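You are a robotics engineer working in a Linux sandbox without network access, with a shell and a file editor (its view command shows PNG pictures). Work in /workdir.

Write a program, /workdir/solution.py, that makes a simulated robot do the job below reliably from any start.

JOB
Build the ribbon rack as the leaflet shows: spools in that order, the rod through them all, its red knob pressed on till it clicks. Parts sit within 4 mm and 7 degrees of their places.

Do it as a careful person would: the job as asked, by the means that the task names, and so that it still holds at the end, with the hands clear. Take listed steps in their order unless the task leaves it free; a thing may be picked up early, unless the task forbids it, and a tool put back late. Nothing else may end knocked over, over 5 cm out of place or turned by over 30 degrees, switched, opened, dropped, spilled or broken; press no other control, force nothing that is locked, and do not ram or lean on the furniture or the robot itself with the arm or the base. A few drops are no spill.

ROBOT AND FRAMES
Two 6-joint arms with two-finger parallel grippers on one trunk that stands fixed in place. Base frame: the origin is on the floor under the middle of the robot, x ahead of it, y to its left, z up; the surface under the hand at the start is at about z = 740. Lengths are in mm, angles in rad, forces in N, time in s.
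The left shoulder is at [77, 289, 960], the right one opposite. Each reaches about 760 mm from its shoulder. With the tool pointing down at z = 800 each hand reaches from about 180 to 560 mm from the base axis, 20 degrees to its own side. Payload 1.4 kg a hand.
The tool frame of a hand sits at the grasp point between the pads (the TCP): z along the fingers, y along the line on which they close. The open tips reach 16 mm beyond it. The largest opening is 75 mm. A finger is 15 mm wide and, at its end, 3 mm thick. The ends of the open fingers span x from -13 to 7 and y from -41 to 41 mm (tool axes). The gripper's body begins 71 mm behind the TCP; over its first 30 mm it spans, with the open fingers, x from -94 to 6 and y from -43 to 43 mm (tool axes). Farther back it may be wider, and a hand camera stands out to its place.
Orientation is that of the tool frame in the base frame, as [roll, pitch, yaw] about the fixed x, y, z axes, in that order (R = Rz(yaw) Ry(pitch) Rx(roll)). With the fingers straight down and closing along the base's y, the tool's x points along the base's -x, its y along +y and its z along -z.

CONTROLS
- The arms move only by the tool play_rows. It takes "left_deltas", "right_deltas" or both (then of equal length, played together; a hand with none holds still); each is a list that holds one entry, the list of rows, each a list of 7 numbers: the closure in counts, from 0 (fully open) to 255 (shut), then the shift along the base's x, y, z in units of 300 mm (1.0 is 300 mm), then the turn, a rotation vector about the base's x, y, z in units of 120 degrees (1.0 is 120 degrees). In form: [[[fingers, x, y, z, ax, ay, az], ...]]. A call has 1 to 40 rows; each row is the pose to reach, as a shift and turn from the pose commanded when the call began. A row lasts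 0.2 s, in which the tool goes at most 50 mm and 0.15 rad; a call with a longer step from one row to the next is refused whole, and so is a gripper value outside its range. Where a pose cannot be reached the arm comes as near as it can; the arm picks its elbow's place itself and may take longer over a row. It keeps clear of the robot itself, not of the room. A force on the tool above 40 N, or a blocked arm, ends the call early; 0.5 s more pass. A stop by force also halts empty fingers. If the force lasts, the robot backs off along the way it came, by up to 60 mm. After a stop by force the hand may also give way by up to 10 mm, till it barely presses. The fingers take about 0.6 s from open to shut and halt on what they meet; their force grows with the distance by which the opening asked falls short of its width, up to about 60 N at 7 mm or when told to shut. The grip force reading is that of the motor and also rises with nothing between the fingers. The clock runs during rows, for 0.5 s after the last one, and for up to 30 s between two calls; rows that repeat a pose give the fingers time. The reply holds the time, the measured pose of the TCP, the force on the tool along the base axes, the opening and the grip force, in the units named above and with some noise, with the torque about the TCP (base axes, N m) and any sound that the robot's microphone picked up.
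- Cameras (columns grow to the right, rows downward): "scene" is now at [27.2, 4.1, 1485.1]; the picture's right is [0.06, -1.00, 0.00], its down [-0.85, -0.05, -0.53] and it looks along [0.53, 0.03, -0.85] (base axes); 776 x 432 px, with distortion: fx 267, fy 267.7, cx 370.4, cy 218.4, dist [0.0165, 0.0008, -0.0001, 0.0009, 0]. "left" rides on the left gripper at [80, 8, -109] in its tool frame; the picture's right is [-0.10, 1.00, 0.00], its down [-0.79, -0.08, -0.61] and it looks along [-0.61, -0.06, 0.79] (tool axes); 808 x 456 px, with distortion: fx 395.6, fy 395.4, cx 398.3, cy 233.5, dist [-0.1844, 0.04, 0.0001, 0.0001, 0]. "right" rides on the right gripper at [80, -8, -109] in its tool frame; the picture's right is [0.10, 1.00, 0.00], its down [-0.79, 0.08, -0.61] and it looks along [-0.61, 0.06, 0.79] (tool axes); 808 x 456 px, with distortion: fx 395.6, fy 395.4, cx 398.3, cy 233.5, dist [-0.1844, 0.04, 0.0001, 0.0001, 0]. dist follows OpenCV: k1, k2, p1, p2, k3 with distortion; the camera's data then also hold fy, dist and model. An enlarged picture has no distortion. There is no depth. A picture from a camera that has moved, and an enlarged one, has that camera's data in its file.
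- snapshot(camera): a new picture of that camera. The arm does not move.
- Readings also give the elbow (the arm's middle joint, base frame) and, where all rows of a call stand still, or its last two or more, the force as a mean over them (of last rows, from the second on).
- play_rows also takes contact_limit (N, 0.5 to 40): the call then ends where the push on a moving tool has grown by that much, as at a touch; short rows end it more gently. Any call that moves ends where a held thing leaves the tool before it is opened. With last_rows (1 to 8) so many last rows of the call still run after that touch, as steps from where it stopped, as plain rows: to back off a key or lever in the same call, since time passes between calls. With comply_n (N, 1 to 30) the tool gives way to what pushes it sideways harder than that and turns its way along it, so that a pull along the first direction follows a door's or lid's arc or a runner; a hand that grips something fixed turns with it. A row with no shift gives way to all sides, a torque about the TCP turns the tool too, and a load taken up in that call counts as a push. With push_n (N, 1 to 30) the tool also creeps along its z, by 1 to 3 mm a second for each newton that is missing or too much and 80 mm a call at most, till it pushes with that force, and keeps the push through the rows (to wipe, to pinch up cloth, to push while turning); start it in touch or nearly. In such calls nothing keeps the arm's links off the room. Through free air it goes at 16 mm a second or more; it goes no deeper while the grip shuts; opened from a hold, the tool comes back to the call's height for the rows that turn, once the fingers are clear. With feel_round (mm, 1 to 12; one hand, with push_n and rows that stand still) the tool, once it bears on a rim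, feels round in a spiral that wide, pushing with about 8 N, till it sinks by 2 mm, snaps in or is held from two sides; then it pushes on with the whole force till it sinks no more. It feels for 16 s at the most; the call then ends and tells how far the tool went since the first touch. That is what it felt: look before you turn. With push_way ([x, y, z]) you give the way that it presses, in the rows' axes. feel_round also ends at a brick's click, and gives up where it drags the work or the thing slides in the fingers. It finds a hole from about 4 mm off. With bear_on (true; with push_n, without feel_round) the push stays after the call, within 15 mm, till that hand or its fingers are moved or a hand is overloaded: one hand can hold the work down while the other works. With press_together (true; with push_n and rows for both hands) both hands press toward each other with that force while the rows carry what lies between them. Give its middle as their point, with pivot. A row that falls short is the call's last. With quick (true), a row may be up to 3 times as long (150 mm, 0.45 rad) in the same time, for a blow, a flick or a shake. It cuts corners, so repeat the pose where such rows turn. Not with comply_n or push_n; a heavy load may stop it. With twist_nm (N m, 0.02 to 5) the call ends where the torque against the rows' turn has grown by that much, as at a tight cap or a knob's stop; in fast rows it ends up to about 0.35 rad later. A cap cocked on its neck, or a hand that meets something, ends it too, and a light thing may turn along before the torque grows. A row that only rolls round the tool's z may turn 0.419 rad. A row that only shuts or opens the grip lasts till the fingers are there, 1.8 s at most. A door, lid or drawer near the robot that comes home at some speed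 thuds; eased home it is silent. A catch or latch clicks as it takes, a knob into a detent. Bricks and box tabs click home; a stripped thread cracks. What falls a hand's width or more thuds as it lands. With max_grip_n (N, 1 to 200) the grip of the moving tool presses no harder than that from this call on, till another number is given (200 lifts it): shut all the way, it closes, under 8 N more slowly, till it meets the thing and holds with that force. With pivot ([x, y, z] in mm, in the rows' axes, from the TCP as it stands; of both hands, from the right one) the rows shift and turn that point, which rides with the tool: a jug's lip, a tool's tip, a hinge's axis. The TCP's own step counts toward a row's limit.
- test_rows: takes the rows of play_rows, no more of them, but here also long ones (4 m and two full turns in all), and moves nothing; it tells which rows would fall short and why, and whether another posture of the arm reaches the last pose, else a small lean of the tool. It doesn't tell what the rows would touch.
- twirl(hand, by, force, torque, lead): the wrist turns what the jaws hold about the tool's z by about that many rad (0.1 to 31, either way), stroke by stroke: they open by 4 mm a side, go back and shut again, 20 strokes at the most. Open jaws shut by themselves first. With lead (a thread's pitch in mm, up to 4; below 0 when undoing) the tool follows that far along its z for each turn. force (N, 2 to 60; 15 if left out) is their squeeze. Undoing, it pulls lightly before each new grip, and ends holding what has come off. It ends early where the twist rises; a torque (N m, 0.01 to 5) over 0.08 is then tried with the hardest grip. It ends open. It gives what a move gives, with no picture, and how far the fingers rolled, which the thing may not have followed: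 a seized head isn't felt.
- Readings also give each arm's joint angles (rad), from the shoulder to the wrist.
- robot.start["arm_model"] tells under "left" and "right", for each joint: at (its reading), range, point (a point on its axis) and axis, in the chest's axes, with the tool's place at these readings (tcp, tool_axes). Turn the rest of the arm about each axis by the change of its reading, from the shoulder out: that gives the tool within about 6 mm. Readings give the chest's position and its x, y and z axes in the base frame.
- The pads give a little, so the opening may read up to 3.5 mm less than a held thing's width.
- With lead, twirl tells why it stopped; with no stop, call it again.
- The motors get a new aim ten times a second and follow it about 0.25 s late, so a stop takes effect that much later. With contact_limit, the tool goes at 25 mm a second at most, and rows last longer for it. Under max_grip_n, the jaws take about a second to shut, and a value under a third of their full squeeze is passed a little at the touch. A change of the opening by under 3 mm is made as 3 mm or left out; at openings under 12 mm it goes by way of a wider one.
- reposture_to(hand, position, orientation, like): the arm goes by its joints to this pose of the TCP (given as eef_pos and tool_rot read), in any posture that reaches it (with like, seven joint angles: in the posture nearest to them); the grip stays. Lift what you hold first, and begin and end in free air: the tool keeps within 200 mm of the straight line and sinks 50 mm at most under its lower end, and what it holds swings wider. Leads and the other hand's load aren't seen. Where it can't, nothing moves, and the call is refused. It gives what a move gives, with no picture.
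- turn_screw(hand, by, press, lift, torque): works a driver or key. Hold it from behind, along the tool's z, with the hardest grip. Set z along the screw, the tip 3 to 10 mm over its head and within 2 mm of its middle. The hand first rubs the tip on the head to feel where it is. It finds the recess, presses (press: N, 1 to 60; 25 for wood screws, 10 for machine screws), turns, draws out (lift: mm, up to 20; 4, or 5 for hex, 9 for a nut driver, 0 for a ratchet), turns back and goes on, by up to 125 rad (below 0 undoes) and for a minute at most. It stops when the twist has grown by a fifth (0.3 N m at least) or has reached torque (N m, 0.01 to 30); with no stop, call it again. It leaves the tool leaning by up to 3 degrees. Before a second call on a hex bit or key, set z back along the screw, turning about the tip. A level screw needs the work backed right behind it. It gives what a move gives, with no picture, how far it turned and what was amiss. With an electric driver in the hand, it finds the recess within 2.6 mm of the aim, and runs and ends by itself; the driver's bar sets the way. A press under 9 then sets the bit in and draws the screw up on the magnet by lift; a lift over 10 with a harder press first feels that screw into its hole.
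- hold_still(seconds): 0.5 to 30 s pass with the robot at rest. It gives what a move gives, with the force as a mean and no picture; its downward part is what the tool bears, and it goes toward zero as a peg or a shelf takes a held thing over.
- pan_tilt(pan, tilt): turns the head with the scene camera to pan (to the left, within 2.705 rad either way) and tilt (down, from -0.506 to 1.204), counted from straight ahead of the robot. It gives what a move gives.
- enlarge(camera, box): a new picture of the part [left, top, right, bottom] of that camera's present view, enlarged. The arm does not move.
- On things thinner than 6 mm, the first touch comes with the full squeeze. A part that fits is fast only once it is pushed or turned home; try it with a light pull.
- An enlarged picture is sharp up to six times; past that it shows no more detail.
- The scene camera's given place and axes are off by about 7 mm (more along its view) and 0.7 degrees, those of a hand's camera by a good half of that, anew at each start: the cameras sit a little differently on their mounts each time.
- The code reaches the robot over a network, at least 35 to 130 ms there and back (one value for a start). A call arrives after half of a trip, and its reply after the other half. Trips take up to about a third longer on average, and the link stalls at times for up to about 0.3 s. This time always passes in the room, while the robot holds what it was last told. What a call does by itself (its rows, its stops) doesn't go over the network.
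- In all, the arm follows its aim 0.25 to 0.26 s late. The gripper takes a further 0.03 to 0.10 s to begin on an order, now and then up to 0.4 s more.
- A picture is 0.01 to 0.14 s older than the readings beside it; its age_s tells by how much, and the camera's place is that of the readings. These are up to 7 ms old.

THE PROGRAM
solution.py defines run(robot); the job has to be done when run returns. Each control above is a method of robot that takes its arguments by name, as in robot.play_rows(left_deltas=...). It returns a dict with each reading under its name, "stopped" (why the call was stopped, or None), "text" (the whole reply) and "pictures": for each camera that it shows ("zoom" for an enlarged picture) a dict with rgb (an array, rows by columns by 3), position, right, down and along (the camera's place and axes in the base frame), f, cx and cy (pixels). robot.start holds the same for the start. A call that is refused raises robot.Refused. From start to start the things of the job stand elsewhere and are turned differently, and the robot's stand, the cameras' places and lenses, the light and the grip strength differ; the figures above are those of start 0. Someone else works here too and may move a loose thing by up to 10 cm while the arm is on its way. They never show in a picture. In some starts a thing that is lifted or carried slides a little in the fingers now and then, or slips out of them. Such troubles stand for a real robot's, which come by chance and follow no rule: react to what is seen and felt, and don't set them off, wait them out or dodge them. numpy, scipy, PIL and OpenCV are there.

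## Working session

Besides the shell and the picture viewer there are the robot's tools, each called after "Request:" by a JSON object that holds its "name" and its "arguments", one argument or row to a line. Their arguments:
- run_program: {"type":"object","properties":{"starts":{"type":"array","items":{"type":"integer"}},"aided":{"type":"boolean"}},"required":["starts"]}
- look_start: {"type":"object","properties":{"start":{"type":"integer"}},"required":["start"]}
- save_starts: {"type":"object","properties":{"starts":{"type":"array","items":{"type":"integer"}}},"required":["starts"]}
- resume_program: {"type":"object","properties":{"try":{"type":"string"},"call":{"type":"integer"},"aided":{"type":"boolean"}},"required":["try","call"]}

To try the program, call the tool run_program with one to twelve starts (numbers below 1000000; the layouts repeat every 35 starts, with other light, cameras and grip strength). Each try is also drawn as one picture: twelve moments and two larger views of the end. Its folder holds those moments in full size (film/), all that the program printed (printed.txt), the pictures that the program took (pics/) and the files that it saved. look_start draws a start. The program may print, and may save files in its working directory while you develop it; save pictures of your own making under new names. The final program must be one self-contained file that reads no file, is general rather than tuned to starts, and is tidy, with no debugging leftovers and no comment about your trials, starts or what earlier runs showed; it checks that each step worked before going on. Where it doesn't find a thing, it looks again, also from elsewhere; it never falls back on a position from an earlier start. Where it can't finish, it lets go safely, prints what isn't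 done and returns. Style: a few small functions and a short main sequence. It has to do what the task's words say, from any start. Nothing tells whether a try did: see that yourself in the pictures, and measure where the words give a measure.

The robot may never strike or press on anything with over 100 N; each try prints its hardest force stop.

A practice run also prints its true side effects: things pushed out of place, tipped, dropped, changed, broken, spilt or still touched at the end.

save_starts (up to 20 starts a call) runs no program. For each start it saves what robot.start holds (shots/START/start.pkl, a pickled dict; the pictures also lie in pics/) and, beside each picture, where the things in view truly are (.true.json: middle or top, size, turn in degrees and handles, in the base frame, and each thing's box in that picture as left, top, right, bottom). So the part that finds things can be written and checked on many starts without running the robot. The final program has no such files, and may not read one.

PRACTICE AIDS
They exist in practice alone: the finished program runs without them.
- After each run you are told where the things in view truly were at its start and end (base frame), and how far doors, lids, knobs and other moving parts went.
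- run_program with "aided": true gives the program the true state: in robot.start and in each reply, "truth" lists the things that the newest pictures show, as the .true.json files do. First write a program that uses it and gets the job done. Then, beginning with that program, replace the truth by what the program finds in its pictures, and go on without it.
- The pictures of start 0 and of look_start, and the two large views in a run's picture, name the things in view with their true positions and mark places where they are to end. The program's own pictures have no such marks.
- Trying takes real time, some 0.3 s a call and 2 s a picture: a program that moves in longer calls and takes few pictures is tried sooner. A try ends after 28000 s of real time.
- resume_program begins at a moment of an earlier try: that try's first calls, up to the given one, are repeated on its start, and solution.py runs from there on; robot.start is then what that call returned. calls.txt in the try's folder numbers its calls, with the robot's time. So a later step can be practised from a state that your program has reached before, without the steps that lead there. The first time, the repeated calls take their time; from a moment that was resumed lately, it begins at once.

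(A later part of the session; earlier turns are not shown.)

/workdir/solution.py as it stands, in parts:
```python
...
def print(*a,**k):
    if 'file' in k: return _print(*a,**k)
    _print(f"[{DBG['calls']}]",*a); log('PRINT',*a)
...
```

View /workdir/runs/025_start3/film.png

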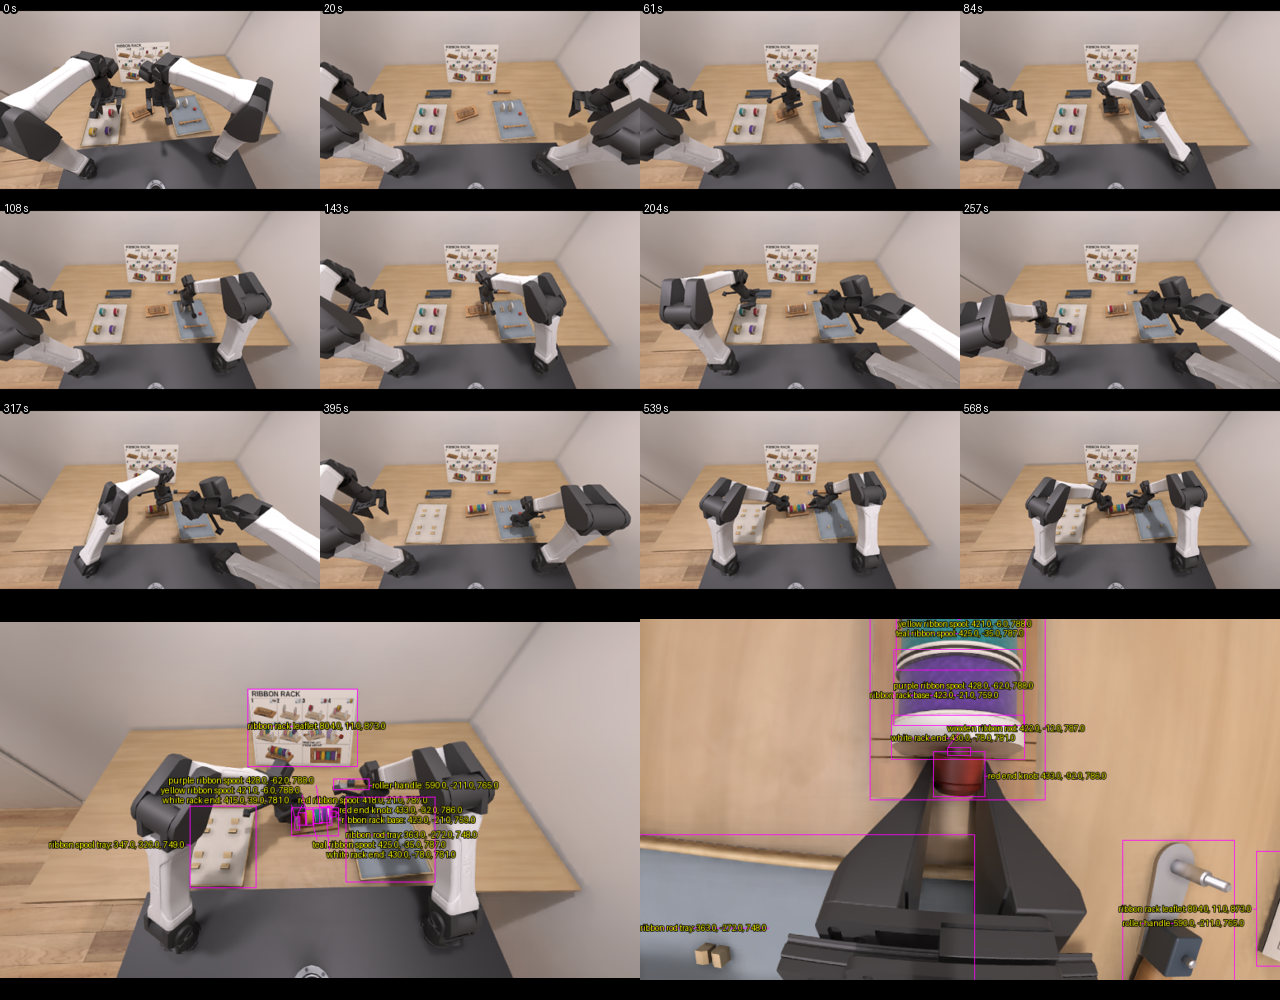

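```bash
cd /workdir && for s in 1 2 5 6 7; do echo == $s; grep -E "squeeze|ease |SOUND|STOP|VERDICT" runs/025_start$s/log.txt | sed -n '/squeeze/,$p' | cut -c1-200; done
```

```text
== 1
[439 486s] squeeze [0.2 1.4 1.6] [-1.7 -1.2  1.3] [-4.1 12.5 -0.3 -0.2  0.1 -0.2] [391.3 186.5 793.6] [447.6  32.9 795. ]
[440 487s] squeeze [-1.6  4.9  4.7] [ 1.6 -1.7  1.1] [-5.1 13.7  1.1 -0.6 -0.1 -0.4] [391.5 186.  793.1] [447.   33.6 794.9]
[441 488s] squeeze [-2.6  5.1  3.8] [ 0.2 -4.4  1.7] [-5.1 14.3  1.9 -1.  -0.3 -0.6] [391.4 185.9 793.2] [447.1  34.3 794.7]
[442 490s] squeeze [-2.1  5.6  3.9] [ 4.5 -4.9  1.6] [-5.1 15.   3.1 -1.4 -0.6 -0.8] [391.2 185.6 793.3] [446.8  34.7 794.7]
[443 491s] squeeze [-4.4  7.7  5.8] [ 1.1 -6.4  1.9] [-5.3 15.8  4.7 -2.1 -1.  -0.9] [390.9 185.3 793.3] [446.5  35.3 794.8]
[444 492s] squeeze [-4.7  8.3  7.9] [ 4.6 -8.   3. ] [-5.7 16.4  5.7 -2.9 -1.1 -1.1] [390.7 184.9 793.4] [446.3  35.9 794.8]
[445 493s] squeeze [-4.9 10.5  8.1] [  0.2 -10.5   4. ] [-6.  16.6  7.  -4.  -1.1 -1.2] [391.  184.7 793.5] [446.6  36.3 794.8]
[446 494s] squeeze [-4.4 10.4  4.8] [ 4.7 -9.5  4. ] [-6.6 17.   8.5 -4.6 -1.3 -1.4] [390.8 184.9 794. ] [445.9  37.1 794.9]
[447 496s] squeeze [-4.9 12.   9.5] [  4.6 -10.8   4.4] [-7.  17.6 10.2 -5.5 -1.6 -1.7] [390.7 184.3 793.8] [445.9  37.5 795. ]
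[448 497s] squeeze [-4.  11.3  6.4] [  5.1 -11.5   4.4] [-7.3 17.8 11.6 -6.4 -2.  -1.8] [390.6 184.4 794.2] [445.5  38.1 795.1]
[449 498s]    SOUND heard snap
[449 498s] squeeze [-5.3 12.4  8.9] [  1.2 -14.3   5.6] [-8.1 19.3 12.9 -7.2 -2.1 -1.7] [390.3 184.  793.9] [444.7  39.5 795. ]
[450 499s] ease [-1.3  4.1  5. ] [-1.1 -5.4  2.7] [390.1 186.1 793.9] [446.6  36.7 795.3]
[451 500s] ease [-0.7  1.2  3.1] [-2.7 -2.4  1.1] [390.4 186.1 794. ] [447.6  36.1 795.6]
[475 518s] PRINT VERDICT good [1.1 0.6 0.6 1.1 1.5 1.1 0.9 0.6]
== 2
[595 646s] squeeze [-0.5  2.3 -1.3] [ 2.7 -1.9  0. ] [-0.7  8.4  0.5  0.8 -0.9 -0.5] [414.6  72.3 792.1] [445.2 -93.5 793.7]
[596 647s] squeeze [-2.2  2.5  0.7] [ 2.  -1.2  0.3] [-0.9 12.   1.2  0.8 -1.  -0.4] [414.7  70.6 791.9] [445.1 -91.5 793.8]
[597 649s] squeeze [-0.8  4.7  2.3] [ 2.3 -3.5  1.1] [-1.6 13.   3.   0.1 -1.3 -0.8] [414.3  71.  791.8] [444.5 -90.  793.6]
[598 650s] squeeze [-0.6  5.3  1.2] [ 2.1 -6.1  2.5] [-1.5 13.7  4.  -0.6 -1.2 -0.9] [413.7  70.5 791.5] [444.4 -89.6 793.6]
[599 651s] squeeze [-2.1  6.6  4.3] [ 2.4 -7.9  1.7] [-1.7 14.2  6.1 -1.3 -1.4 -1.2] [413.5  70.3 791.4] [444.3 -89.1 793.7]
[600 652s] squeeze [-1.7  7.5  4.1] [ -0.3 -10.1   2.3] [-2.3 15.   7.  -2.  -1.5 -1.3] [413.3  70.2 791.5] [444.1 -88.1 793.9]
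[601 653s] squeeze [-3.   9.5  5.4] [ -1.  -11.6   5. ] [-2.7 15.7  8.1 -2.9 -1.5 -1.5] [413.2  70.4 791.3] [443.9 -87.1 793.6]
[602 654s] squeeze [-1.5  9.9  7.5] [  0.7 -13.3   5.2] [-3.1 16.   9.6 -3.6 -1.7 -1.7] [413.   71.  791.5] [443.5 -85.9 793.6]
[603 656s] squeeze [-3.7 11.1  7.6] [  1.7 -15.6   4.4] [-3.2 16.3 11.1 -4.4 -2.  -1.7] [412.9  71.1 791.5] [443.5 -85.3 793.8]
[604 657s]    SOUND heard snap
[604 657s] squeeze [-3.  12.   7.4] [  0.9 -14.9   4.9] [-3.7 17.4 12.3 -5.1 -2.2 -1.8] [412.8  70.9 791.5] [443.4 -84.1 794. ]
[605 658s] ease [-1.1  2.1  1.2] [ 0.1 -3.7  2.9] [413.   73.2 792.4] [444.  -85.7 793.8]
[606 659s] ease [0.  0.  0.1] [ 0.6 -0.7  1.7] [413.4  74.1 792.7] [444.1 -86.5 794. ]
[630 677s] PRINT VERDICT good [1.2 1.1 0.5 0.6 2.4 2.  0.4 0.4]
== 5
[485 560s] squeeze [-1.3  3.8  3. ] [-0.8 -4.9  2.1] [-1.3  5.2  0.3 -0.9 -0.1 -0.5] [469.3 111.1 792.7] [501.6 -57.2 794.8]
[486 562s] squeeze [-1.5  5.1  2.7] [ 2.9 -5.6  1.6] [-1.4  5.8  1.3 -1.4 -0.2 -0.7] [469.3 111.1 792.9] [501.5 -56.5 795.1]
[487 563s] squeeze [-3.4  6.2  5. ] [ 3.2 -7.4  2.8] [-1.1  6.7  3.3 -2.1 -0.4 -0.9] [468.7 110.7 792.5] [501.7 -55.8 795.2]
[488 564s] squeeze [-1.9  6.8  5.4] [ 1.1 -8.8  3.4] [-1.2  7.7  4.2 -2.5 -0.3 -1. ] [468.5 110.8 792.7] [501.6 -54.6 795.2]
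[489 565s] squeeze [-2.3  8.   4.6] [  0.2 -10.9   2.8] [-1.4  8.1  5.1 -3.4 -0.6 -1.3] [468.3 110.6 792.9] [501.7 -54.1 795.2]
[490 566s] squeeze [-2.7  9.1  5.6] [  3.9 -10.9   3.8] [-1.8  8.5  6.7 -4.2 -0.8 -1.5] [468.2 110.5 792.8] [501.5 -53.7 795.2]
[491 568s] squeeze [-3.5  8.4  5.5] [ 3.2 -7.   1.7] [-3.1 15.4  7.8 -4.2 -1.  -1.6] [468.6 109.  793. ] [500.6 -48.2 795.7]
[492 569s] squeeze [-2.4  9.   5. ] [-0.4 -9.4  2.8] [-3.4 16.7  8.3 -4.6 -1.2 -1.6] [468.4 108.1 793.5] [500.5 -47.6 795.6]
[493 570s] squeeze [-3.9  9.7  5.7] [  2.  -10.9   4.6] [-3.6 17.2  9.2 -5.1 -1.5 -1.9] [468.3 108.  793.4] [500.2 -47.1 795.6]
[494 571s] squeeze [-2.8 10.6  5.5] [  2.3 -12.9   3.6] [-3.7 17.7 10.3 -6.  -1.6 -1.9] [468.  107.8 793.6] [500.1 -46.6 795.5]
[495 572s] squeeze [-2.6 12.3  5.2] [  1.3 -12.2   3.8] [-4.1 18.1 12.1 -6.7 -1.5 -2.3] [467.7 107.7 793.5] [499.8 -46.  795.8]
[496 574s] squeeze [-4.4 12.6  6.3] [ -2.7 -15.4   3.3] [-4.  18.5 13.1 -7.8 -1.7 -2.5] [467.6 107.7 793.7] [499.8 -45.2 795.6]
[497 575s]    SOUND heard snap
[497 575s] squeeze [-2.4 13.5  5.2] [  4.3 -15.    5.4] [-4.8 19.6 14.8 -8.4 -1.8 -2.8] [467.5 107.7 793.9] [499.1 -44.  796. ]
[498 576s] ease [-1.9  3.4  3.5] [ 3.  -5.2  0.7] [467.9 110.5 793.7] [500.1 -47.  796.3]
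[499 577s] ease [-0.6  1.6  3.4] [-0.4 -2.2  1.5] [468.3 111.  793.7] [500.4 -47.7 796.5]
[541 604s] PRINT VERDICT good [1.1 1.2 1.3 0.7 3.7 2.5 0.3 0.8]
== 6
[491 593s] squeeze [-2.2  1.2  1.5] [ 1.7 -0.5 -0.5] [-4.3  8.9 -0.   0.3 -0.5  0. ] [393.3 162.1 792.7] [450.6   5.2 794.3]
[492 594s] squeeze [-3.   3.6  4.6] [ 2.2 -2.   0.3] [-5.6 13.6 -0.2  0.2 -0.7 -0.1] [393.8 160.  793.1] [450.1   8.  794.2]
[493 595s] squeeze [-3.2  4.9  3.3] [ 1.  -4.1  0.5] [-5.9 14.1  0.2 -0.2 -0.9 -0.4] [393.8 159.9 793.3] [450.2   8.5 793.8]
[494 596s] squeeze [-2.5  6.1  4.8] [ 0.1 -5.7  1.8] [-6.2 14.7  1.2 -0.8 -0.9 -0.4] [393.6 159.7 793.3] [450.1   9.2 793.7]
[495 597s] squeeze [-2.3  7.6  4.6] [ 1.8 -6.9  1.8] [-6.2 15.4  3.  -1.3 -1.2 -0.6] [393.5 159.4 793.3] [450.    9.7 793.9]
[496 599s] squeeze [-4.3  9.   7.6] [ 4.9 -8.8  2.7] [-6.7 15.6  4.8 -1.9 -1.6 -0.8] [393.3 159.5 793.1] [449.5  10.1 794.1]
[497 600s] squeeze [-4.1  9.4  8.1] [  2.3 -10.6   3.9] [-7.3 16.3  6.4 -2.8 -1.9 -1.2] [393.  159.5 793.2] [449.3  11.4 794.1]
[498 601s] squeeze [-4.  10.4  6.6] [  3.4 -11.8   4. ] [-7.6 16.7  7.5 -3.5 -2.2 -1.3] [392.9 159.4 793.5] [448.9  11.9 794.2]
[499 602s] squeeze [-6.9 12.5  9.2] [  3.8 -13.9   3.7] [-7.8 16.8  9.3 -4.3 -2.4 -1.7] [392.7 159.2 793.1] [449.   12.1 794.4]
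[500 604s] squeeze [-4.7 12.9  6.5] [  2.3 -14.5   4.5] [-8.3 17.3 10.9 -5.4 -2.6 -1.9] [392.4 159.2 793.6] [448.5  13.  794.5]
[501 605s]    SOUND heard snap
[501 605s] squeeze [-6.4 13.8 10.2] [  6.8 -14.8   5. ] [-8.9 18.4 12.5 -5.8 -3.  -2. ] [392.3 158.9 793.5] [448.   14.1 794.9]
[502 606s] ease [-2.7  2.3  5.6] [ 0.7 -3.4  0.8] [392.7 161.3 793.4] [449.8  11.2 795. ]
[503 607s] ease [-2.6  1.   4. ] [ 1.2 -2.   3.2] [393.3 161.9 793.2] [450.3  10.4 794.9]
[527 626s] PRINT VERDICT good [0.7 0.6 0.6 1.1 1.6 1.5 0.5 1. ]
== 7
[437 541s] squeeze [-2.3  5.3  4.4] [ 2.7 -7.3  2.2] [-1.5  6.  -1.5 -0.5  0.4 -0.7] [406.2  72.9 793.2] [438.5 -94.6 793.3]
[438 542s] squeeze [-3.8  7.6  6.2] [ 1.3 -9.6  2.7] [-1.4  6.9 -0.1 -1.1  0.1 -0.8] [406.2  72.8 793. ] [438.6 -93.7 793.1]
[439 543s] squeeze [-4.   9.   7.3] [  1.1 -10.8   3.6] [-1.6  7.3  1.5 -2.2 -0.4 -1.1] [406.   72.9 793.1] [438.6 -93.  793.3]
[440 545s] squeeze [-2.8 10.3  8.5] [  0.6 -12.4   3.6] [-1.5  8.   2.5 -2.8 -0.4 -1.2] [405.7  73.1 793.4] [438.6 -92.  793.5]
[441 546s] squeeze [-1.8  7.3  5. ] [ 1.4 -7.3  3.2] [-2.5 13.4  2.  -3.4 -0.5 -0.8] [405.7  71.6 794. ] [437.8 -87.9 792.6]
[442 547s] squeeze [-3.4  8.9  6.1] [ 2.6 -8.8  2.3] [-2.4 14.3  2.9 -3.6 -0.8 -1. ] [405.6  71.6 794. ] [437.8 -87.  792.7]
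[443 548s] squeeze [-3.4 11.   6.1] [  2.6 -10.3   3.6] [-2.5 15.   4.2 -4.2 -1.  -1.3] [405.3  71.2 794.1] [437.8 -86.5 792.9]
[444 550s] squeeze [-2.5 10.7  7. ] [  2.4 -12.7   4.2] [-3.1 15.7  5.7 -4.7 -1.1 -1.4] [405.3  70.9 794. ] [437.6 -85.8 793. ]
[445 551s] squeeze [-2.6 11.7  7.1] [  3.  -13.2   3. ] [-3.4 16.   7.  -5.7 -1.2 -1.7] [405.   70.7 794.2] [437.4 -85.4 793.2]
[446 552s] squeeze [-4.6 11.7  6.5] [  2.8 -13.6   4.4] [-3.4 16.8  8.4 -6.7 -1.2 -1.8] [404.9  70.7 794.4] [437.4 -84.4 793.3]
[447 553s] squeeze [-3.  13.6  8.4] [  3.4 -16.4   5.4] [-3.6 17.4 10.2 -7.6 -1.2 -1.9] [404.6  70.6 794.5] [437.1 -83.6 793.1]
[448 555s] squeeze [-1.9 14.2  7.9] [  2.3 -16.5   5.4] [-3.9 17.8 11.  -8.3 -1.3 -2.1] [404.5  70.7 794.7] [437.  -82.9 793.4]
[449 556s] squeeze [-2.3 15.2  7. ] [  2.  -17.9   5.7] [-3.7 18.6 12.4 -9.2 -1.5 -2.1] [404.4  70.8 794.9] [437.  -81.7 793.6]
[450 557s] squeeze [-3.2 15.5  8.2] [  3.9 -18.6   6.4] [ -4.9  19.2  14.3 -10.5  -1.6  -2.6] [404.3  70.7 795. ] [436.5 -80.7 793.8]
[451 558s] squeeze [-3.8 16.5  9.4] [  4.3 -19.6   6.7] [ -4.7  19.6  15.2 -11.2  -1.9  -2.6] [404.2  70.7 794.9] [436.4 -80.1 793.8]
[452 560s] squeeze [-3.1 16.8  7.9] [  4.2 -20.7   6.6] [ -5.3  20.2  17.  -11.9  -1.7  -3. ] [403.8  70.7 795.3] [436.2 -78.9 794. ]
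[453 561s]    SOUND heard snap
[453 561s] squeeze [-3.5 16.3  6.5] [  2.9 -23.1   6.7] [ -6.1  21.4  18.  -12.7  -1.9  -3. ] [403.9  70.3 795.5] [435.8 -77.7 794.2]
[454 562s] ease [1.2 3.8 5.1] [-1.4 -8.1  5.2] [404.2  73.4 794.7] [436.9 -81.2 793.4]
[455 564s] ease [0.7 2.9 3.7] [-0.8 -4.7  3.9] [404.4  73.6 794.7] [437.4 -82.1 793.8]
[479 582s] PRINT VERDICT good [0.6 0.6 0.9 1.3 2.4 2.6 1.3 0.3]
```

```bash
cd /workdir && for s in 2 5 6; do echo "=========== $s"; grep -n -B22 -A3 "PRINT Trouble" runs/025_start$s/log.txt | cut -d- -f2- | cut -c1-150; done
```

```text
=========== 2
[21 16s]   = label_votes 0.0
[23 19s]  look 13 right base ok 0.78 0.46 [-0.3 -1.4 -0.1 -0.2  0.1 -0.1]
[23 19s]   = label_votes 0.0
[25 23s]  look 14 right base ok 0.77 0.29 [ 0.1  1.5 -0.1 -0.  -0.1  0.2]
[25 23s]   = label_votes 0.0
[28 33s]  look 15 left base ok 0.77 0.37 [ -6.8 -18.5  12.   -3.4  -0.4   0.6]
[29 33s]   = label_votes -0.104
[31 36s]  look 16 left base ok 0.76 0.24 [-0.8 -3.5  1.2 -0.4 -0.  -0.2]
[32 36s]   = label_votes -0.108
[34 40s]  look 17 left base ok 0.74 0.32 [ 0.   3.3 -1.9  0.3  0.1  0.3]
[35 40s]   = label_votes -0.075
[36 46s] >> set_base
[37 46s]   = work_place (array([427.8, -12. , 742. ]), -80)
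[37 46s]   = choose ('left', inf, 'z', array([  0.,   0., -10.]), 'yaw', -157)
[37 46s]   = choose ('left', inf, 'z', array([  0.,   0., -10.]), 'yaw', -157)
[37 46s]   = choose ('left', inf, 'z', array([  0.,   0., -10.]), 'yaw', -157)
[37 46s]   = choose ('right', 0.92, 'z', array([ 3.,  1., -9.]), 'yaw', 23)
[37 46s]   = choose ('right', 8.43, 'z', array([ 3.,  1., -9.]), 'yaw', 23)
[37 46s]   = choose ('right', 0.91, 'z', array([ 3.,  1., -9.]), 'yaw', 23)
[37 46s] >> fetch right base  57.5 75
[41 53s]  look 18 right base ok 0.79 0.33 [ 1.7  1.1  1.8  0.  -0.1  0. ]
[43 55s]  look 19 right base FAIL -0.04 -0.04 [  5.9 -10.7  -0.7  -0.3  -0.2  -1.2]
43:[43 55s] PRINT Trouble: the base is not where it was expected.
[43 55s] >> recover
[44 58s]    call {'contact_limit': 40} F [[0.5, -0.3, -0.3]]
[45 58s]    call {'contact_limit': 40} F [[-0.2, -0.1, 0.4]]
-
[103 136s]  look 45 right end ok 0.69 0.69 [ 0.   0.   0.2  1.1  0.4 -0. ]
[104 139s]   = offset ('end', array([ 0. , -0.1,  0.2, -0.1, -0.1,  0.4]))
[105 139s]  look 46 left base ok 0.78 0.78 [-0.2  0.3  0.   0.1  0.   0. ]
[106 139s]  look 47 left end ok 0.83 0.82 [ 0.6 -1.5 -0.  -0.3 -0.  -0.2]
[107 139s]  look 48 right base ok 0.84 0.40 [-0.2  0.2 -0.4 -0.2 -0.1  0. ]
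[108 139s]  look 49 right end ok 0.70 0.70 [-0.  -0.   0.   0.2  0.1 -0. ]
[108 139s]   = offset ('end', array([ 1.7,  0.3,  0.3, -0.1, -0. ,  0.1]))
[109 142s]   = offset ('end', array([ 0.1, -1.9, -1. , -0.2, -0. ,  0.1]))
[110 143s]   = offset ('end', array([-0.1, -1. , -0.8, -0. , -0.1, -0.2]))
[111 144s]   = offset ('end', array([ 0.2, -0. , -0.7,  0.1, -0. , -0.1]))
[112 144s]  look 50 left base ok 0.77 0.77 [-0.2  0.3 -0.1  0.   0.   0. ]
[113 144s]  look 51 left end ok 0.78 0.78 [ 0.2  0.1 -0.7 -0.1 -0.  -0. ]
[114 144s]  look 52 right base ok 0.85 0.44 [-0.2 -0.2 -0.3 -0.   0.   0. ]
[115 144s]  look 53 right end ok 0.70 0.70 [-0.  -0.   0.   0.1  0.  -0. ]
[115 144s]   = offset ('end', array([-0.1,  0.1, -0.9,  0.1, -0. , -0.2]))
[116 148s]    STOP play_rows stopped in row 10 (right hand): the force on the tool changed by as much as was asked; the commanded pose now lies on the
[116 148s]    call {'contact_limit': 32} F [[-5.1, -1.5, 11.7]]
[117 148s]  look 54 left base ok 0.75 0.75 [ 0.   0.3 -0.2  0.   0.   0. ]
[118 148s]  look 55 left end ok 0.85 0.85 [0.4 0.8 0.2 0.1 0.8 0.5]
[119 148s]  look 56 right base ok 0.83 0.44 [ 0.6 -1.4 -1.2 -0.1  0.1 -0.3]
[120 148s]  look 57 right end ok 0.62 0.62 [ 0.  -0.1 -0.   0.   0.  -0.1]
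[120 148s]   = offset ('end', array([-0.4,  0.8,  9.5, -0.1, -0.5,  0.3]))
116:[120 148s] PRINT Trouble: the end did not go into its slot.
[120 148s] >> recover
[121 150s]    call {'contact_limit': 40} F [[0.7, 0.0, 0.0]]
[122 152s]    call {'contact_limit': 40} F [[-0.5, 0.4, 0.8]]
-
[401 428s]   = offset ('purple spool', array([-1.2,  0. ,  0.2,  0. ,  0.3,  0.3]))
[402 429s]   = offset ('purple spool', array([-1.7,  0.4, -2.1, -0.1,  0.1,  0.3]))
[403 429s]  look 199 right base ok 0.76 0.76 [-0.1 -0.1  0.   0.   0.  -0. ]
[404 429s]  look 200 right purple spool ok 0.70 0.02 [ 0.1  0.2  0.1  0.  -0.  -0. ]
[405 429s]  look 201 left base ok 0.70 0.70 [-0.1  0.   0.2 -0.   0.  -0. ]
[406 429s]  look 202 left purple spool ok 0.62 0.62 [-0.   0.1 -0.1  0.  -0.  -0. ]
[406 429s]   = offset ('purple spool', array([-1.8,  0.5, -2.2, -0. ,  0.1,  0.3]))
[407 432s]   = offset ('purple spool', array([ 0.3,  0.4,  0.8,  0.1,  0. , -0. ]))
[408 432s]  look 203 right base ok 0.78 0.78 [-0.1 -0.   0.   0.   0.  -0. ]
[409 432s]  look 204 right purple spool FAIL 0.37 0.37 [ 0.4 -0.1  0.4 -0.1 -0.1  0. ]
[410 432s]  look 205 left base ok 0.65 0.65 [-1.3 -0.6 -0.3 -0.1  0.2 -0.2]
[411 432s]  look 206 left purple spool ok 0.63 0.63 [-0.  -0.  -0.1  0.  -0.  -0. ]
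[411 432s]   = offset ('purple spool', array([0. , 1.6, 1. , 0.3, 0.1, 0.1]))
[412 435s]   = offset ('purple spool', array([ 0.1,  0.4,  0.1,  0.1,  0.2, -0.1]))
[413 435s]  look 207 right base ok 0.77 0.77 [-0.1 -0.   0.   0.   0.  -0. ]
[414 435s]  look 208 right purple spool ok 0.53 0.53 [ 0.1  0.1  0.1 -0.  -0.  -0. ]
[415 435s]  look 209 left base ok 0.63 0.63 [-0.6 -0.7  0.2 -0.1  0.1 -0.1]
[416 435s]  look 210 left purple spool ok 0.64 0.64 [-0.   0.  -0.1  0.   0.  -0. ]
[416 435s]   = offset ('purple spool', array([-0.4,  1. , -0.1,  0.2,  0.2,  0. ]))
[417 439s]    STOP play_rows stopped in row 5 (left hand): the force on the tool changed by as much as was asked; the commanded pose now lies on the r
[417 439s]    call {'contact_limit': 10} F [[-2.6, 2.0, 0.3]]
[417 439s]   = offset ('purple spool', array([-2.1,  0.9, 17.8,  0.2,  0.3,  0.2]))
395:[417 439s] PRINT Trouble: the purple spool did not go into its pocket.
[417 439s] >> recover
[418 440s]    call {'contact_limit': 40} F [[-3.1, 2.1, -0.5]]
[419 441s]    call {'contact_limit': 40} F [[1.0, 0.2, 0.0]]
-
[522 562s]  look 266 right base ok 0.79 0.48 [ 0.3  0.4 -0.   0.   0.   0. ]
[523 562s]  look 267 right rod FAIL 0.12 0.12 [ 0.  -0.4 -0.1 -0.  -0.  -0. ]
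[523 562s]   = offset ('rod', array([-1.7,  0.3, -2. ,  0.2,  0.7,  0.4]))
[524 565s]    call {'contact_limit': 10} F [[-0.9, 1.3, 2.1]]
[525 565s]  look 268 left base ok 0.86 0.38 [ 0.1 -0.3  0.1 -0.  -0.   0.1]
[526 565s]  look 269 left rod ok 0.80 0.80 [-0.  0.  0. -0. -0. -0.]
[527 565s]  look 270 right base ok 0.79 0.46 [ 0.1  0.2  0.   0.   0.  -0.1]
[528 565s]  look 271 right rod FAIL 0.19 0.19 [ 0.  -0.1  0.1 -0.  -0.  -0. ]
[528 565s]   = offset ('rod', array([-1.6,  0.5, -1.8,  0.2,  0.5,  0.1]))
[532 571s]  look 272 left base ok 0.84 -0.07 [ 2.   2.3  0.3  0.1 -0.1  0.3]
[533 571s]  look 273 left rod ok 0.83 0.10 [-0.1  1.5 -0.1 -0.1 -0.  -0.1]
[534 571s]  look 274 right base ok 0.83 0.83 [ 0. -0.  0.  0.  0. -0.]
[535 571s]  look 275 right rod ok 0.67 0.67 [ 0.3 -0.2 -0.4  0.1  0.   0. ]
[535 571s]   = offset ('rod', array([-1.2,  0.2, -0.3, -0. , -0.1, -0.1]))
[535 571s] >> fit_knob
[535 571s]   = choose ('right', 0.85, 'z', array([ 5., -5., -7.]), 'yaw', -45)
[535 571s] >> fetch right knob  22 45
[539 579s]      tint red 0.88
[539 579s]  look 276 right knob ok 0.84 0.19 [-2.5 -0.2  0.4 -1.3 -0.2 -0.1]
[541 581s]  look 277 right knob ok 0.74 0.32 [ 0.1 -0.2 -0.1 -0.1 -0.  -0. ]
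[543 582s]  look 278 right knob ok 0.62 0.62 [ 0.1  0.7  0.1 -0.2 -0.1  0. ]
[545 584s]  look 279 right knob FAIL 0.45 0.45 [ 0.4  1.7 -0.2 -0.3 -0.  -0.2]
507:[545 584s] PRINT Trouble: the knob is not where it was expected.
[545 584s] >> recover
[546 585s]    call {'contact_limit': 40} F [[-1.5, 1.1, -1.1]]
[547 586s]    call {'contact_limit': 40} F [[1.8, 0.3, -0.3]]
=========== 5
[157 202s]  look 66 right base ok 0.72 0.38 [-0.   0.3 -0.  -0.2 -0.   0. ]
[158 202s]  look 67 right end ok 0.74 0.74 [-0.  -0.1  0.   0.3  0.1 -0.2]
[158 202s]   = offset ('end', array([ 0.8,  1.5,  0.2,  0.1,  0.1, -0.3]))
[159 204s]   = offset ('end', array([ 0.9, -0.1, -2.7, -0.1,  0. , -0.2]))
[160 205s]   = offset ('end', array([ 0.3,  0.2, -0.3,  0.1, -0.1,  0.3]))
[161 205s]  look 68 left base ok 0.79 0.79 [-0.2  0.1 -0.   0.  -0.   0. ]
[162 205s]  look 69 left end ok 0.74 0.74 [ 0.4 -0.4 -0.2 -0.2 -0.   0.1]
[163 205s]  look 70 right base ok 0.73 0.37 [-0.1  0.4  0.1 -0.1 -0.   0.1]
[164 205s]  look 71 right end ok 0.74 0.74 [-0.  -0.1  0.   0.2  0.  -0.1]
[164 205s]   = offset ('end', array([ 1. ,  0.6, -0.6,  0. , -0.1,  0.2]))
[165 208s]   = offset ('end', array([ 0.1,  0.2, -0.2,  0. , -0.1,  0.2]))
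[166 208s]  look 72 left base ok 0.79 0.79 [-0.2  0.1 -0.   0.  -0.   0. ]
[167 208s]  look 73 left end ok 0.74 0.74 [-0.1 -0.  -0.3 -0.2  0.   0.1]
[168 208s]  look 74 right base ok 0.72 0.72 [-0.  -0.  -0.1 -0.1  0.  -0. ]
[169 208s]  look 75 right end ok 0.80 0.80 [-0.  -0.   0.   0.1  0.  -0.1]
[169 208s]   = offset ('end', array([ 0.1,  0.1, -0.4,  0. , -0.1,  0.3]))
[170 212s]    call {'contact_limit': 32} F [[-5.2, -1.8, 17.7]]
[171 212s]  look 76 left base ok 0.75 0.75 [ 0.1  0.2 -0.2 -0.   0.  -0. ]
[172 212s]  look 77 left end ok 0.72 0.72 [-0.1  1.7  3.2  0.7  0.2  0.7]
[173 212s]  look 78 right base ok 0.66 0.66 [ 0.4 -1.5 -3.4 -0.1  0.2 -0.3]
[174 212s]  look 79 right end ok 0.82 0.82 [ 0.1 -0.1 -0.   0.1  0.  -0.1]
[174 212s]   = offset ('end', array([-0.3,  0.5,  9.5,  0.5, -0.3,  0.5]))
146:[174 212s] PRINT Trouble: the end did not go into its slot.
[174 212s] >> recover
[175 215s]    call {'contact_limit': 40} F [[-1.1, 0.8, 0.2]]
[176 216s]    call {'contact_limit': 40} F [[-0.1, 0.0, -0.7]]
-
[499 577s] ease [-0.6  1.6  3.4] [-0.4 -2.2  1.5] [468.3 111.  793.7] [500.4 -47.7 796.5]
[505 585s] >> inspect
[508 596s]  look 241 head base ok 0.80 0.50 [-0.   0.1  0.2  0.  -0.   0.1]
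[509 596s]  look 242 head end ok 0.88 0.28 [-0.3  0.1 -0.3 -0.5 -0.1 -0.1]
[509 596s]   = offset ('end', array([-0.7, -0. ,  0.2,  0.2, -0.9,  0.1]))
[510 596s]  look 243 head base ok 0.80 0.80 [-0.1 -0.   0.1  0.  -0.   0. ]
[511 596s]  look 244 head end ok 0.95 0.95 [ 0.1 -0.3  0.2  0.5  0.2  0.1]
[511 596s]   = offset ('end', array([-0.1, -0.1, -0.1, -0.1,  0.4,  0.4]))
[512 596s]  look 245 head base ok 0.81 0.81 [-0. -0.  0.  0. -0. -0.]
[513 596s]  look 246 head red spool ok 0.93 0.12 [ 0.8 -1.1 -0.8  0.1  0.  -0.2]
[513 596s]   = offset ('red spool', array([ 0.4,  0.6, -1.2,  0. ,  0.1, -0. ]))
[514 596s]  look 247 head base ok 0.82 0.82 [-0.  -0.   0.1  0.  -0.  -0. ]
[515 596s]  look 248 head yellow spool ok 0.81 [ 0.8 -1.9 -0.8 -1.3 -0.3 -1.1]
[515 596s]   = offset ('yellow spool', array([ 1.4,  0.3, -1.1,  0. , -1.3, -0.9]))
[516 596s]  look 249 head base ok 0.82 0.82 [-0.  -0.   0.1  0.  -0.  -0. ]
[517 596s]  look 250 head teal spool ok 0.69 [ 0.3 -1.  -0.3  0.6  0.1 -0. ]
[517 596s]   = offset ('teal spool', array([ 0.6,  0.4, -1.1,  0. ,  0.5,  0.2]))
[518 596s]  look 251 head base ok 0.83 0.83 [-0.  -0.   0.1  0.  -0.  -0. ]
[519 596s]  look 252 head purple spool ok 0.69 0.41 [ 0.1  0.2 -0.5  0.6  0.1  0.4]
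[519 596s]   = offset ('purple spool', array([-0.6,  0.3, -1. ,  0. ,  0.2,  0. ]))
[520 596s]  look 253 head base ok 0.83 0.83 [-0. -0.  0. -0. -0. -0.]
[521 596s]  look 254 head rod FAIL -0.03 -0.11 [  2.5 -12.2  -0.5   0.1   0.   -0.1]
450:[521 596s] PRINT Trouble: the rod and the base are not both to be seen.
[521 596s] >> recover
[522 603s]    call {'contact_limit': 40} F [[0.0, -1.2, -0.7]]
[523 604s]    call {'contact_limit': 40} F [[0.8, 0.0, -0.3]]
=========== 6
[370 446s]  look 171 right rod ok 0.86 0.61 [-0.2  0.4  0.8 -1.  -0.  -0.2]
[370 446s] >> fetch left rod  22 45
[374 455s]  look 172 left rod ok 0.75 0.42 [-0.1  1.1 -2.4  0.1  0.4 -0.2]
[376 456s]  look 173 left rod ok 0.80 -0.12 [ 0.3  0.2  0.6 -0.1 -0.1  0.1]
[378 458s]  look 174 left rod ok 0.77 0.08 [-0.3 -0.   1.  -0.3 -0.1 -0.1]
[380 460s]  look 175 left rod ok 0.73 0.21 [ 0.7  0.4 -0.4 -0.  -0.   0.1]
[382 462s]    grip left 20.4
[389 479s]  look 176 left base ok 0.71 0.35 [-1.1  1.1 -2.6  0.2  0.3 -0.2]
[390 479s]  look 177 left rod ok 0.80 0.28 [-0.5  0.1 -0.1 -0.  -0.  -0.1]
[391 479s]  look 178 right base ok 0.87 0.47 [ 3.3 -1.4  4.6  0.2 -0.2 -0.2]
[392 479s]  look 179 right rod ok 0.90 0.03 [-0.1 -0.   0.1  0.1  0.  -0. ]
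[393 482s]   = offset ('rod', array([ 0.2,  0. , -0.3, -0. , -0. ,  0.2]))
[394 482s]  look 180 left base ok 0.65 0.65 [-0.3 -0.1  0.  -0.   0.  -0.1]
[395 482s]  look 181 left rod ok 0.80 0.80 [ 0. -0. -0. -0. -0.  0.]
[396 482s]  look 182 right base ok 0.86 0.49 [-0.1 -0.3 -0.3  0.   0.   0. ]
[397 482s]  look 183 right rod ok 0.90 0.90 [-0.1 -0.2 -0.3 -0.  -0.  -0. ]
[397 482s]   = offset ('rod', array([ 0.1,  0.2, -0.4,  0. , -0. ,  0.2]))
[398 487s]    call {'contact_limit': 10} F [[0.6, -0.7, 0.1]]
[399 487s]  look 184 left base ok 0.67 0.67 [ 0.3 -0.6  0.5 -0.  -0.1 -0.1]
[400 487s]  look 185 left rod FAIL 0.49 0.49 [-0.1 -0.1  0.  -0.1 -0.  -0. ]
[401 487s]  look 186 right base ok 0.86 0.28 [ 0.  -0.1 -0.1  0.   0.   0. ]
[402 487s]  look 187 right rod FAIL 0.33 0.33 [ 0.3  0.   0.2  0.   0.  -0. ]
318:[403 492s] PRINT Trouble: the rod and the base are not both to be seen.
[403 492s] >> recover
[404 493s]    call {'contact_limit': 40} F [[-0.6, -0.6, 0.1]]
[405 494s]    call {'contact_limit': 40} F [[0.2, 1.2, 0.1]]
```

```bash
cd /workdir && cat mont.py; python3 mont.py /tmp/a.png 3 runs/025_start2/looks/0{51,53,55,57}.jpg runs/025_start5/looks/0{77,79}.jpg runs/025_start2/looks/{208,210,279}.jpg runs/025_start6/looks/{185,187}.jpg runs/025_start5/looks/254.jpg; grep -h "call {'contact_limit': 32}" -A6 runs/025_start*/log.txt | grep -E "call|offset"
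```

```text
import sys
from PIL import Image, ImageDraw
out=sys.argv[1]; n=int(sys.argv[2]); fs=sys.argv[3:]
ims=[Image.open(f).convert('RGB') for f in fs]
w=max(i.width for i in ims); h=max(i.height for i in ims)
M=Image.new('RGB',(w*n,h*((len(ims)+n-1)//n)))
for k,i in enumerate(ims):
    ImageDraw.Draw(i).text((4,4),'/'.join(fs[k].split('/')[-3:]),fill=(255,255,0))
    M.paste(i,((k%n)*w,(k//n)*h))
if M.width>1900: M=M.resize((1900,int(M.height*1900/M.width)),Image.LANCZOS)
M.save(out)
[106 122s]    call {'contact_limit': 32} F [[-1.4, -2.1, 8.0]]
[110 122s]   = offset ('end', array([ 0. ,  0.4, -0.1,  0.2,  0.1, -0.1]))
[111 125s]    call {'contact_limit': 40} F [[-2.1, -2.8, -0.2]]
[155 172s]    call {'contact_limit': 32} F [[-3.6, -4.9, 10.6]]
[159 172s]   = offset ('end', array([-0.2,  0.3, -0.5,  0.2, -0.2, -0.2]))
[160 175s]    call {'contact_limit': 40} F [[-1.9, 0.4, 3.1]]
[116 148s]    call {'contact_limit': 32} F [[-5.1, -1.5, 11.7]]
[120 148s]   = offset ('end', array([-0.4,  0.8,  9.5, -0.1, -0.5,  0.3]))
[172 201s]    call {'contact_limit': 32} F [[-6.3, -2.8, 15.6]]
[176 201s]   = offset ('end', array([ 0.4,  0.7, -0.6, -0.2,  0.6,  0.1]))
[177 204s]    call {'contact_limit': 40} F [[-0.9, 0.6, 4.2]]
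[229 258s]    call {'contact_limit': 32} F [[-3.0, -3.5, 10.0]]
[233 258s]   = offset ('end', array([ 0.1,  0.5, -0.3,  0. ,  0.3, -0. ]))
[234 261s]    call {'contact_limit': 40} F [[1.4, 1.3, -0.7]]
[102 132s]    call {'contact_limit': 32} F [[-1.6, -1.2, 17.3]]
[106 132s]   = offset ('end', array([ 0.2,  0.2, -0.7,  0.1,  0.4,  0.1]))
[107 135s]    call {'contact_limit': 40} F [[1.0, 0.8, 4.7]]
[152 183s]    call {'contact_limit': 32} F [[-0.7, -1.6, 13.9]]
[156 183s]   = offset ('end', array([ 0.2,  0.3, -0.1, -0.1,  0.6, -0. ]))
[157 186s]    call {'contact_limit': 40} F [[-0.4, 0.1, 3.9]]
[122 163s]    call {'contact_limit': 32} F [[-0.8, -0.4, 12.6]]
[126 163s]   = offset ('end', array([ 0.1,  0.5, -0.3,  0.1, -0.1,  0.1]))
[127 166s]    call {'contact_limit': 40} F [[-1.8, -0.8, 2.6]]
[170 212s]    call {'contact_limit': 32} F [[-5.2, -1.8, 17.7]]
[174 212s]   = offset ('end', array([-0.3,  0.5,  9.5,  0.5, -0.3,  0.5]))
[208 257s]    call {'contact_limit': 32} F [[2.1, 2.0, 9.2]]
[212 257s]   = offset ('end', array([ 0.4,  0.2, -0.5, -0. ,  0.6,  0.4]))
[213 259s]    call {'contact_limit': 40} F [[-0.1, 0.0, 0.2]]
[121 163s]    call {'contact_limit': 32} F [[1.7, 2.0, 11.7]]
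[125 163s]   = offset ('end', array([ 0.1,  0.5, -0.4, -0.1,  0.1,  0.1]))
[126 165s]    call {'contact_limit': 40} F [[3.2, 2.8, 1.1]]
[173 214s]    call {'contact_limit': 32} F [[-1.6, -2.0, 11.0]]
[177 214s]   = offset ('end', array([-0.1,  0.5, -0.1,  0.1,  0.3,  0.3]))
[178 217s]    call {'contact_limit': 40} F [[-1.7, -1.2, -0.5]]
[94 132s]    call {'contact_limit': 32} F [[-0.8, -0.6, 15.5]]
[98 132s]   = offset ('end', array([ 0.1,  0.3, -0.1, -0. ,  0.1, -0.1]))
[99 136s]    call {'contact_limit': 40} F [[-2.5, -2.0, 2.4]]
[140 186s]    call {'contact_limit': 32} F [[-0.7, -0.3, 11.5]]
[144 186s]   = offset ('end', array([ 0.1, -0. , -0.3, -0.1,  0.4,  0.5]))
[145 189s]    call {'contact_limit': 40} F [[1.8, 1.5, 0.5]]
```

View /tmp/a.png

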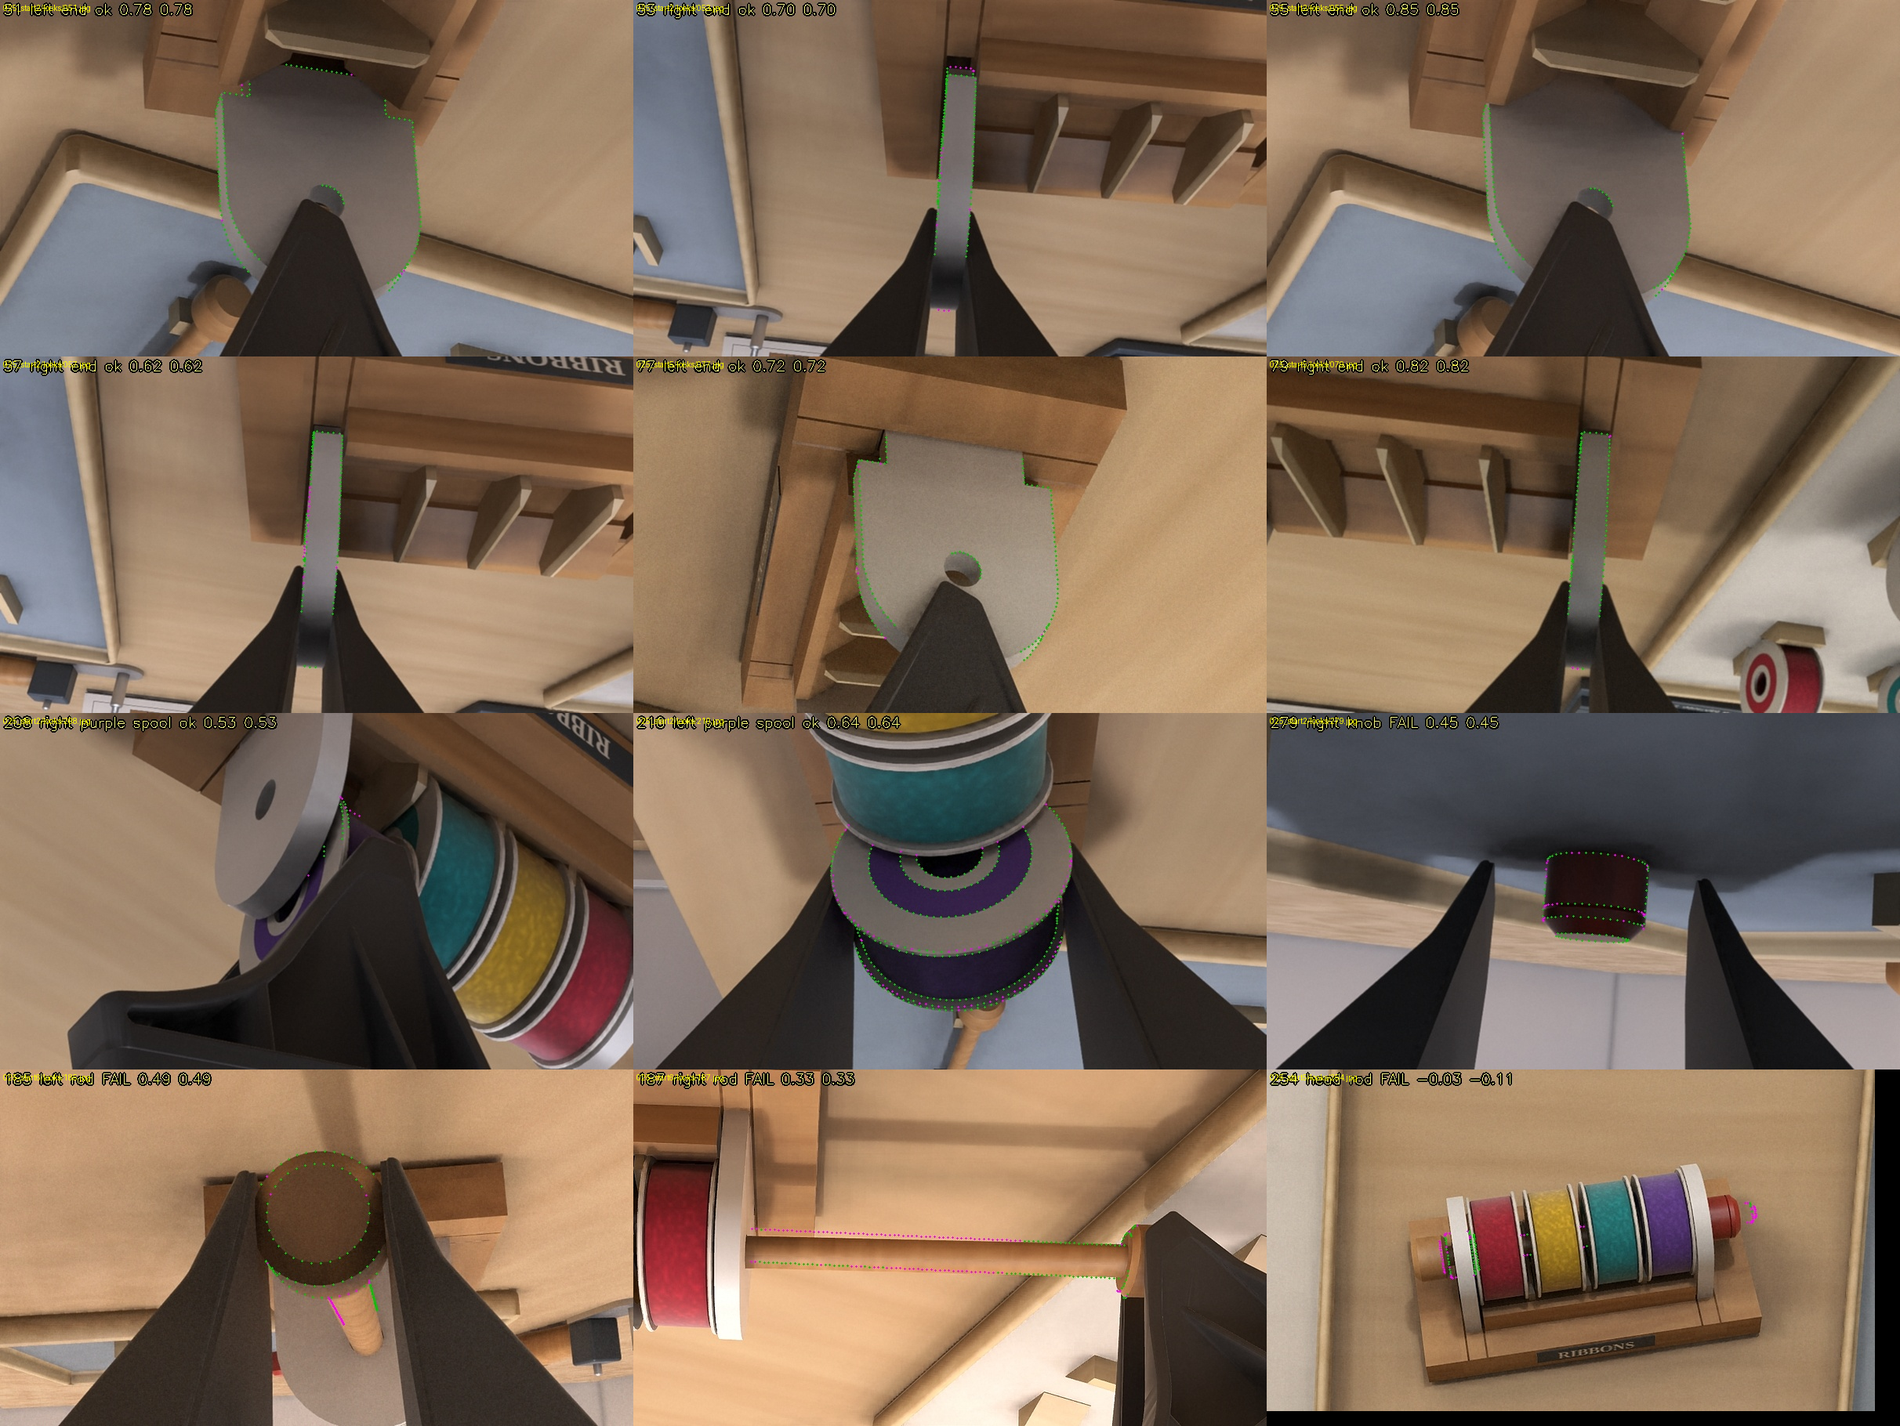

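```bash
cd /workdir && sed -n '168,173p' runs/025_start5/calls.txt | cut -c1-400; cat > /tmp/e.py <<'E'
import numpy as np
def run(robot):
    r=robot.start
    print(r['right_eef_pos'],r['right_wrist_force'],r['right_tool_rot'])
    for k in range(12):
        r=robot.play_rows(right_deltas=[[[255,0,0,-2/300,0,0,0]]*3])
        print(r['right_eef_pos'],r['right_wrist_force'],r['right_tool_rot'],r.get('heard'),r['stopped'])
        if r['stopped']: break
E
cp /tmp/e.py solution.py
```

```text
168 208.4 s enlarge
169 208.8 s enlarge
170 211.6 s play_rows
171 211.7 s enlarge
172 212.2 s enlarge
173 212.4 s enlarge
```

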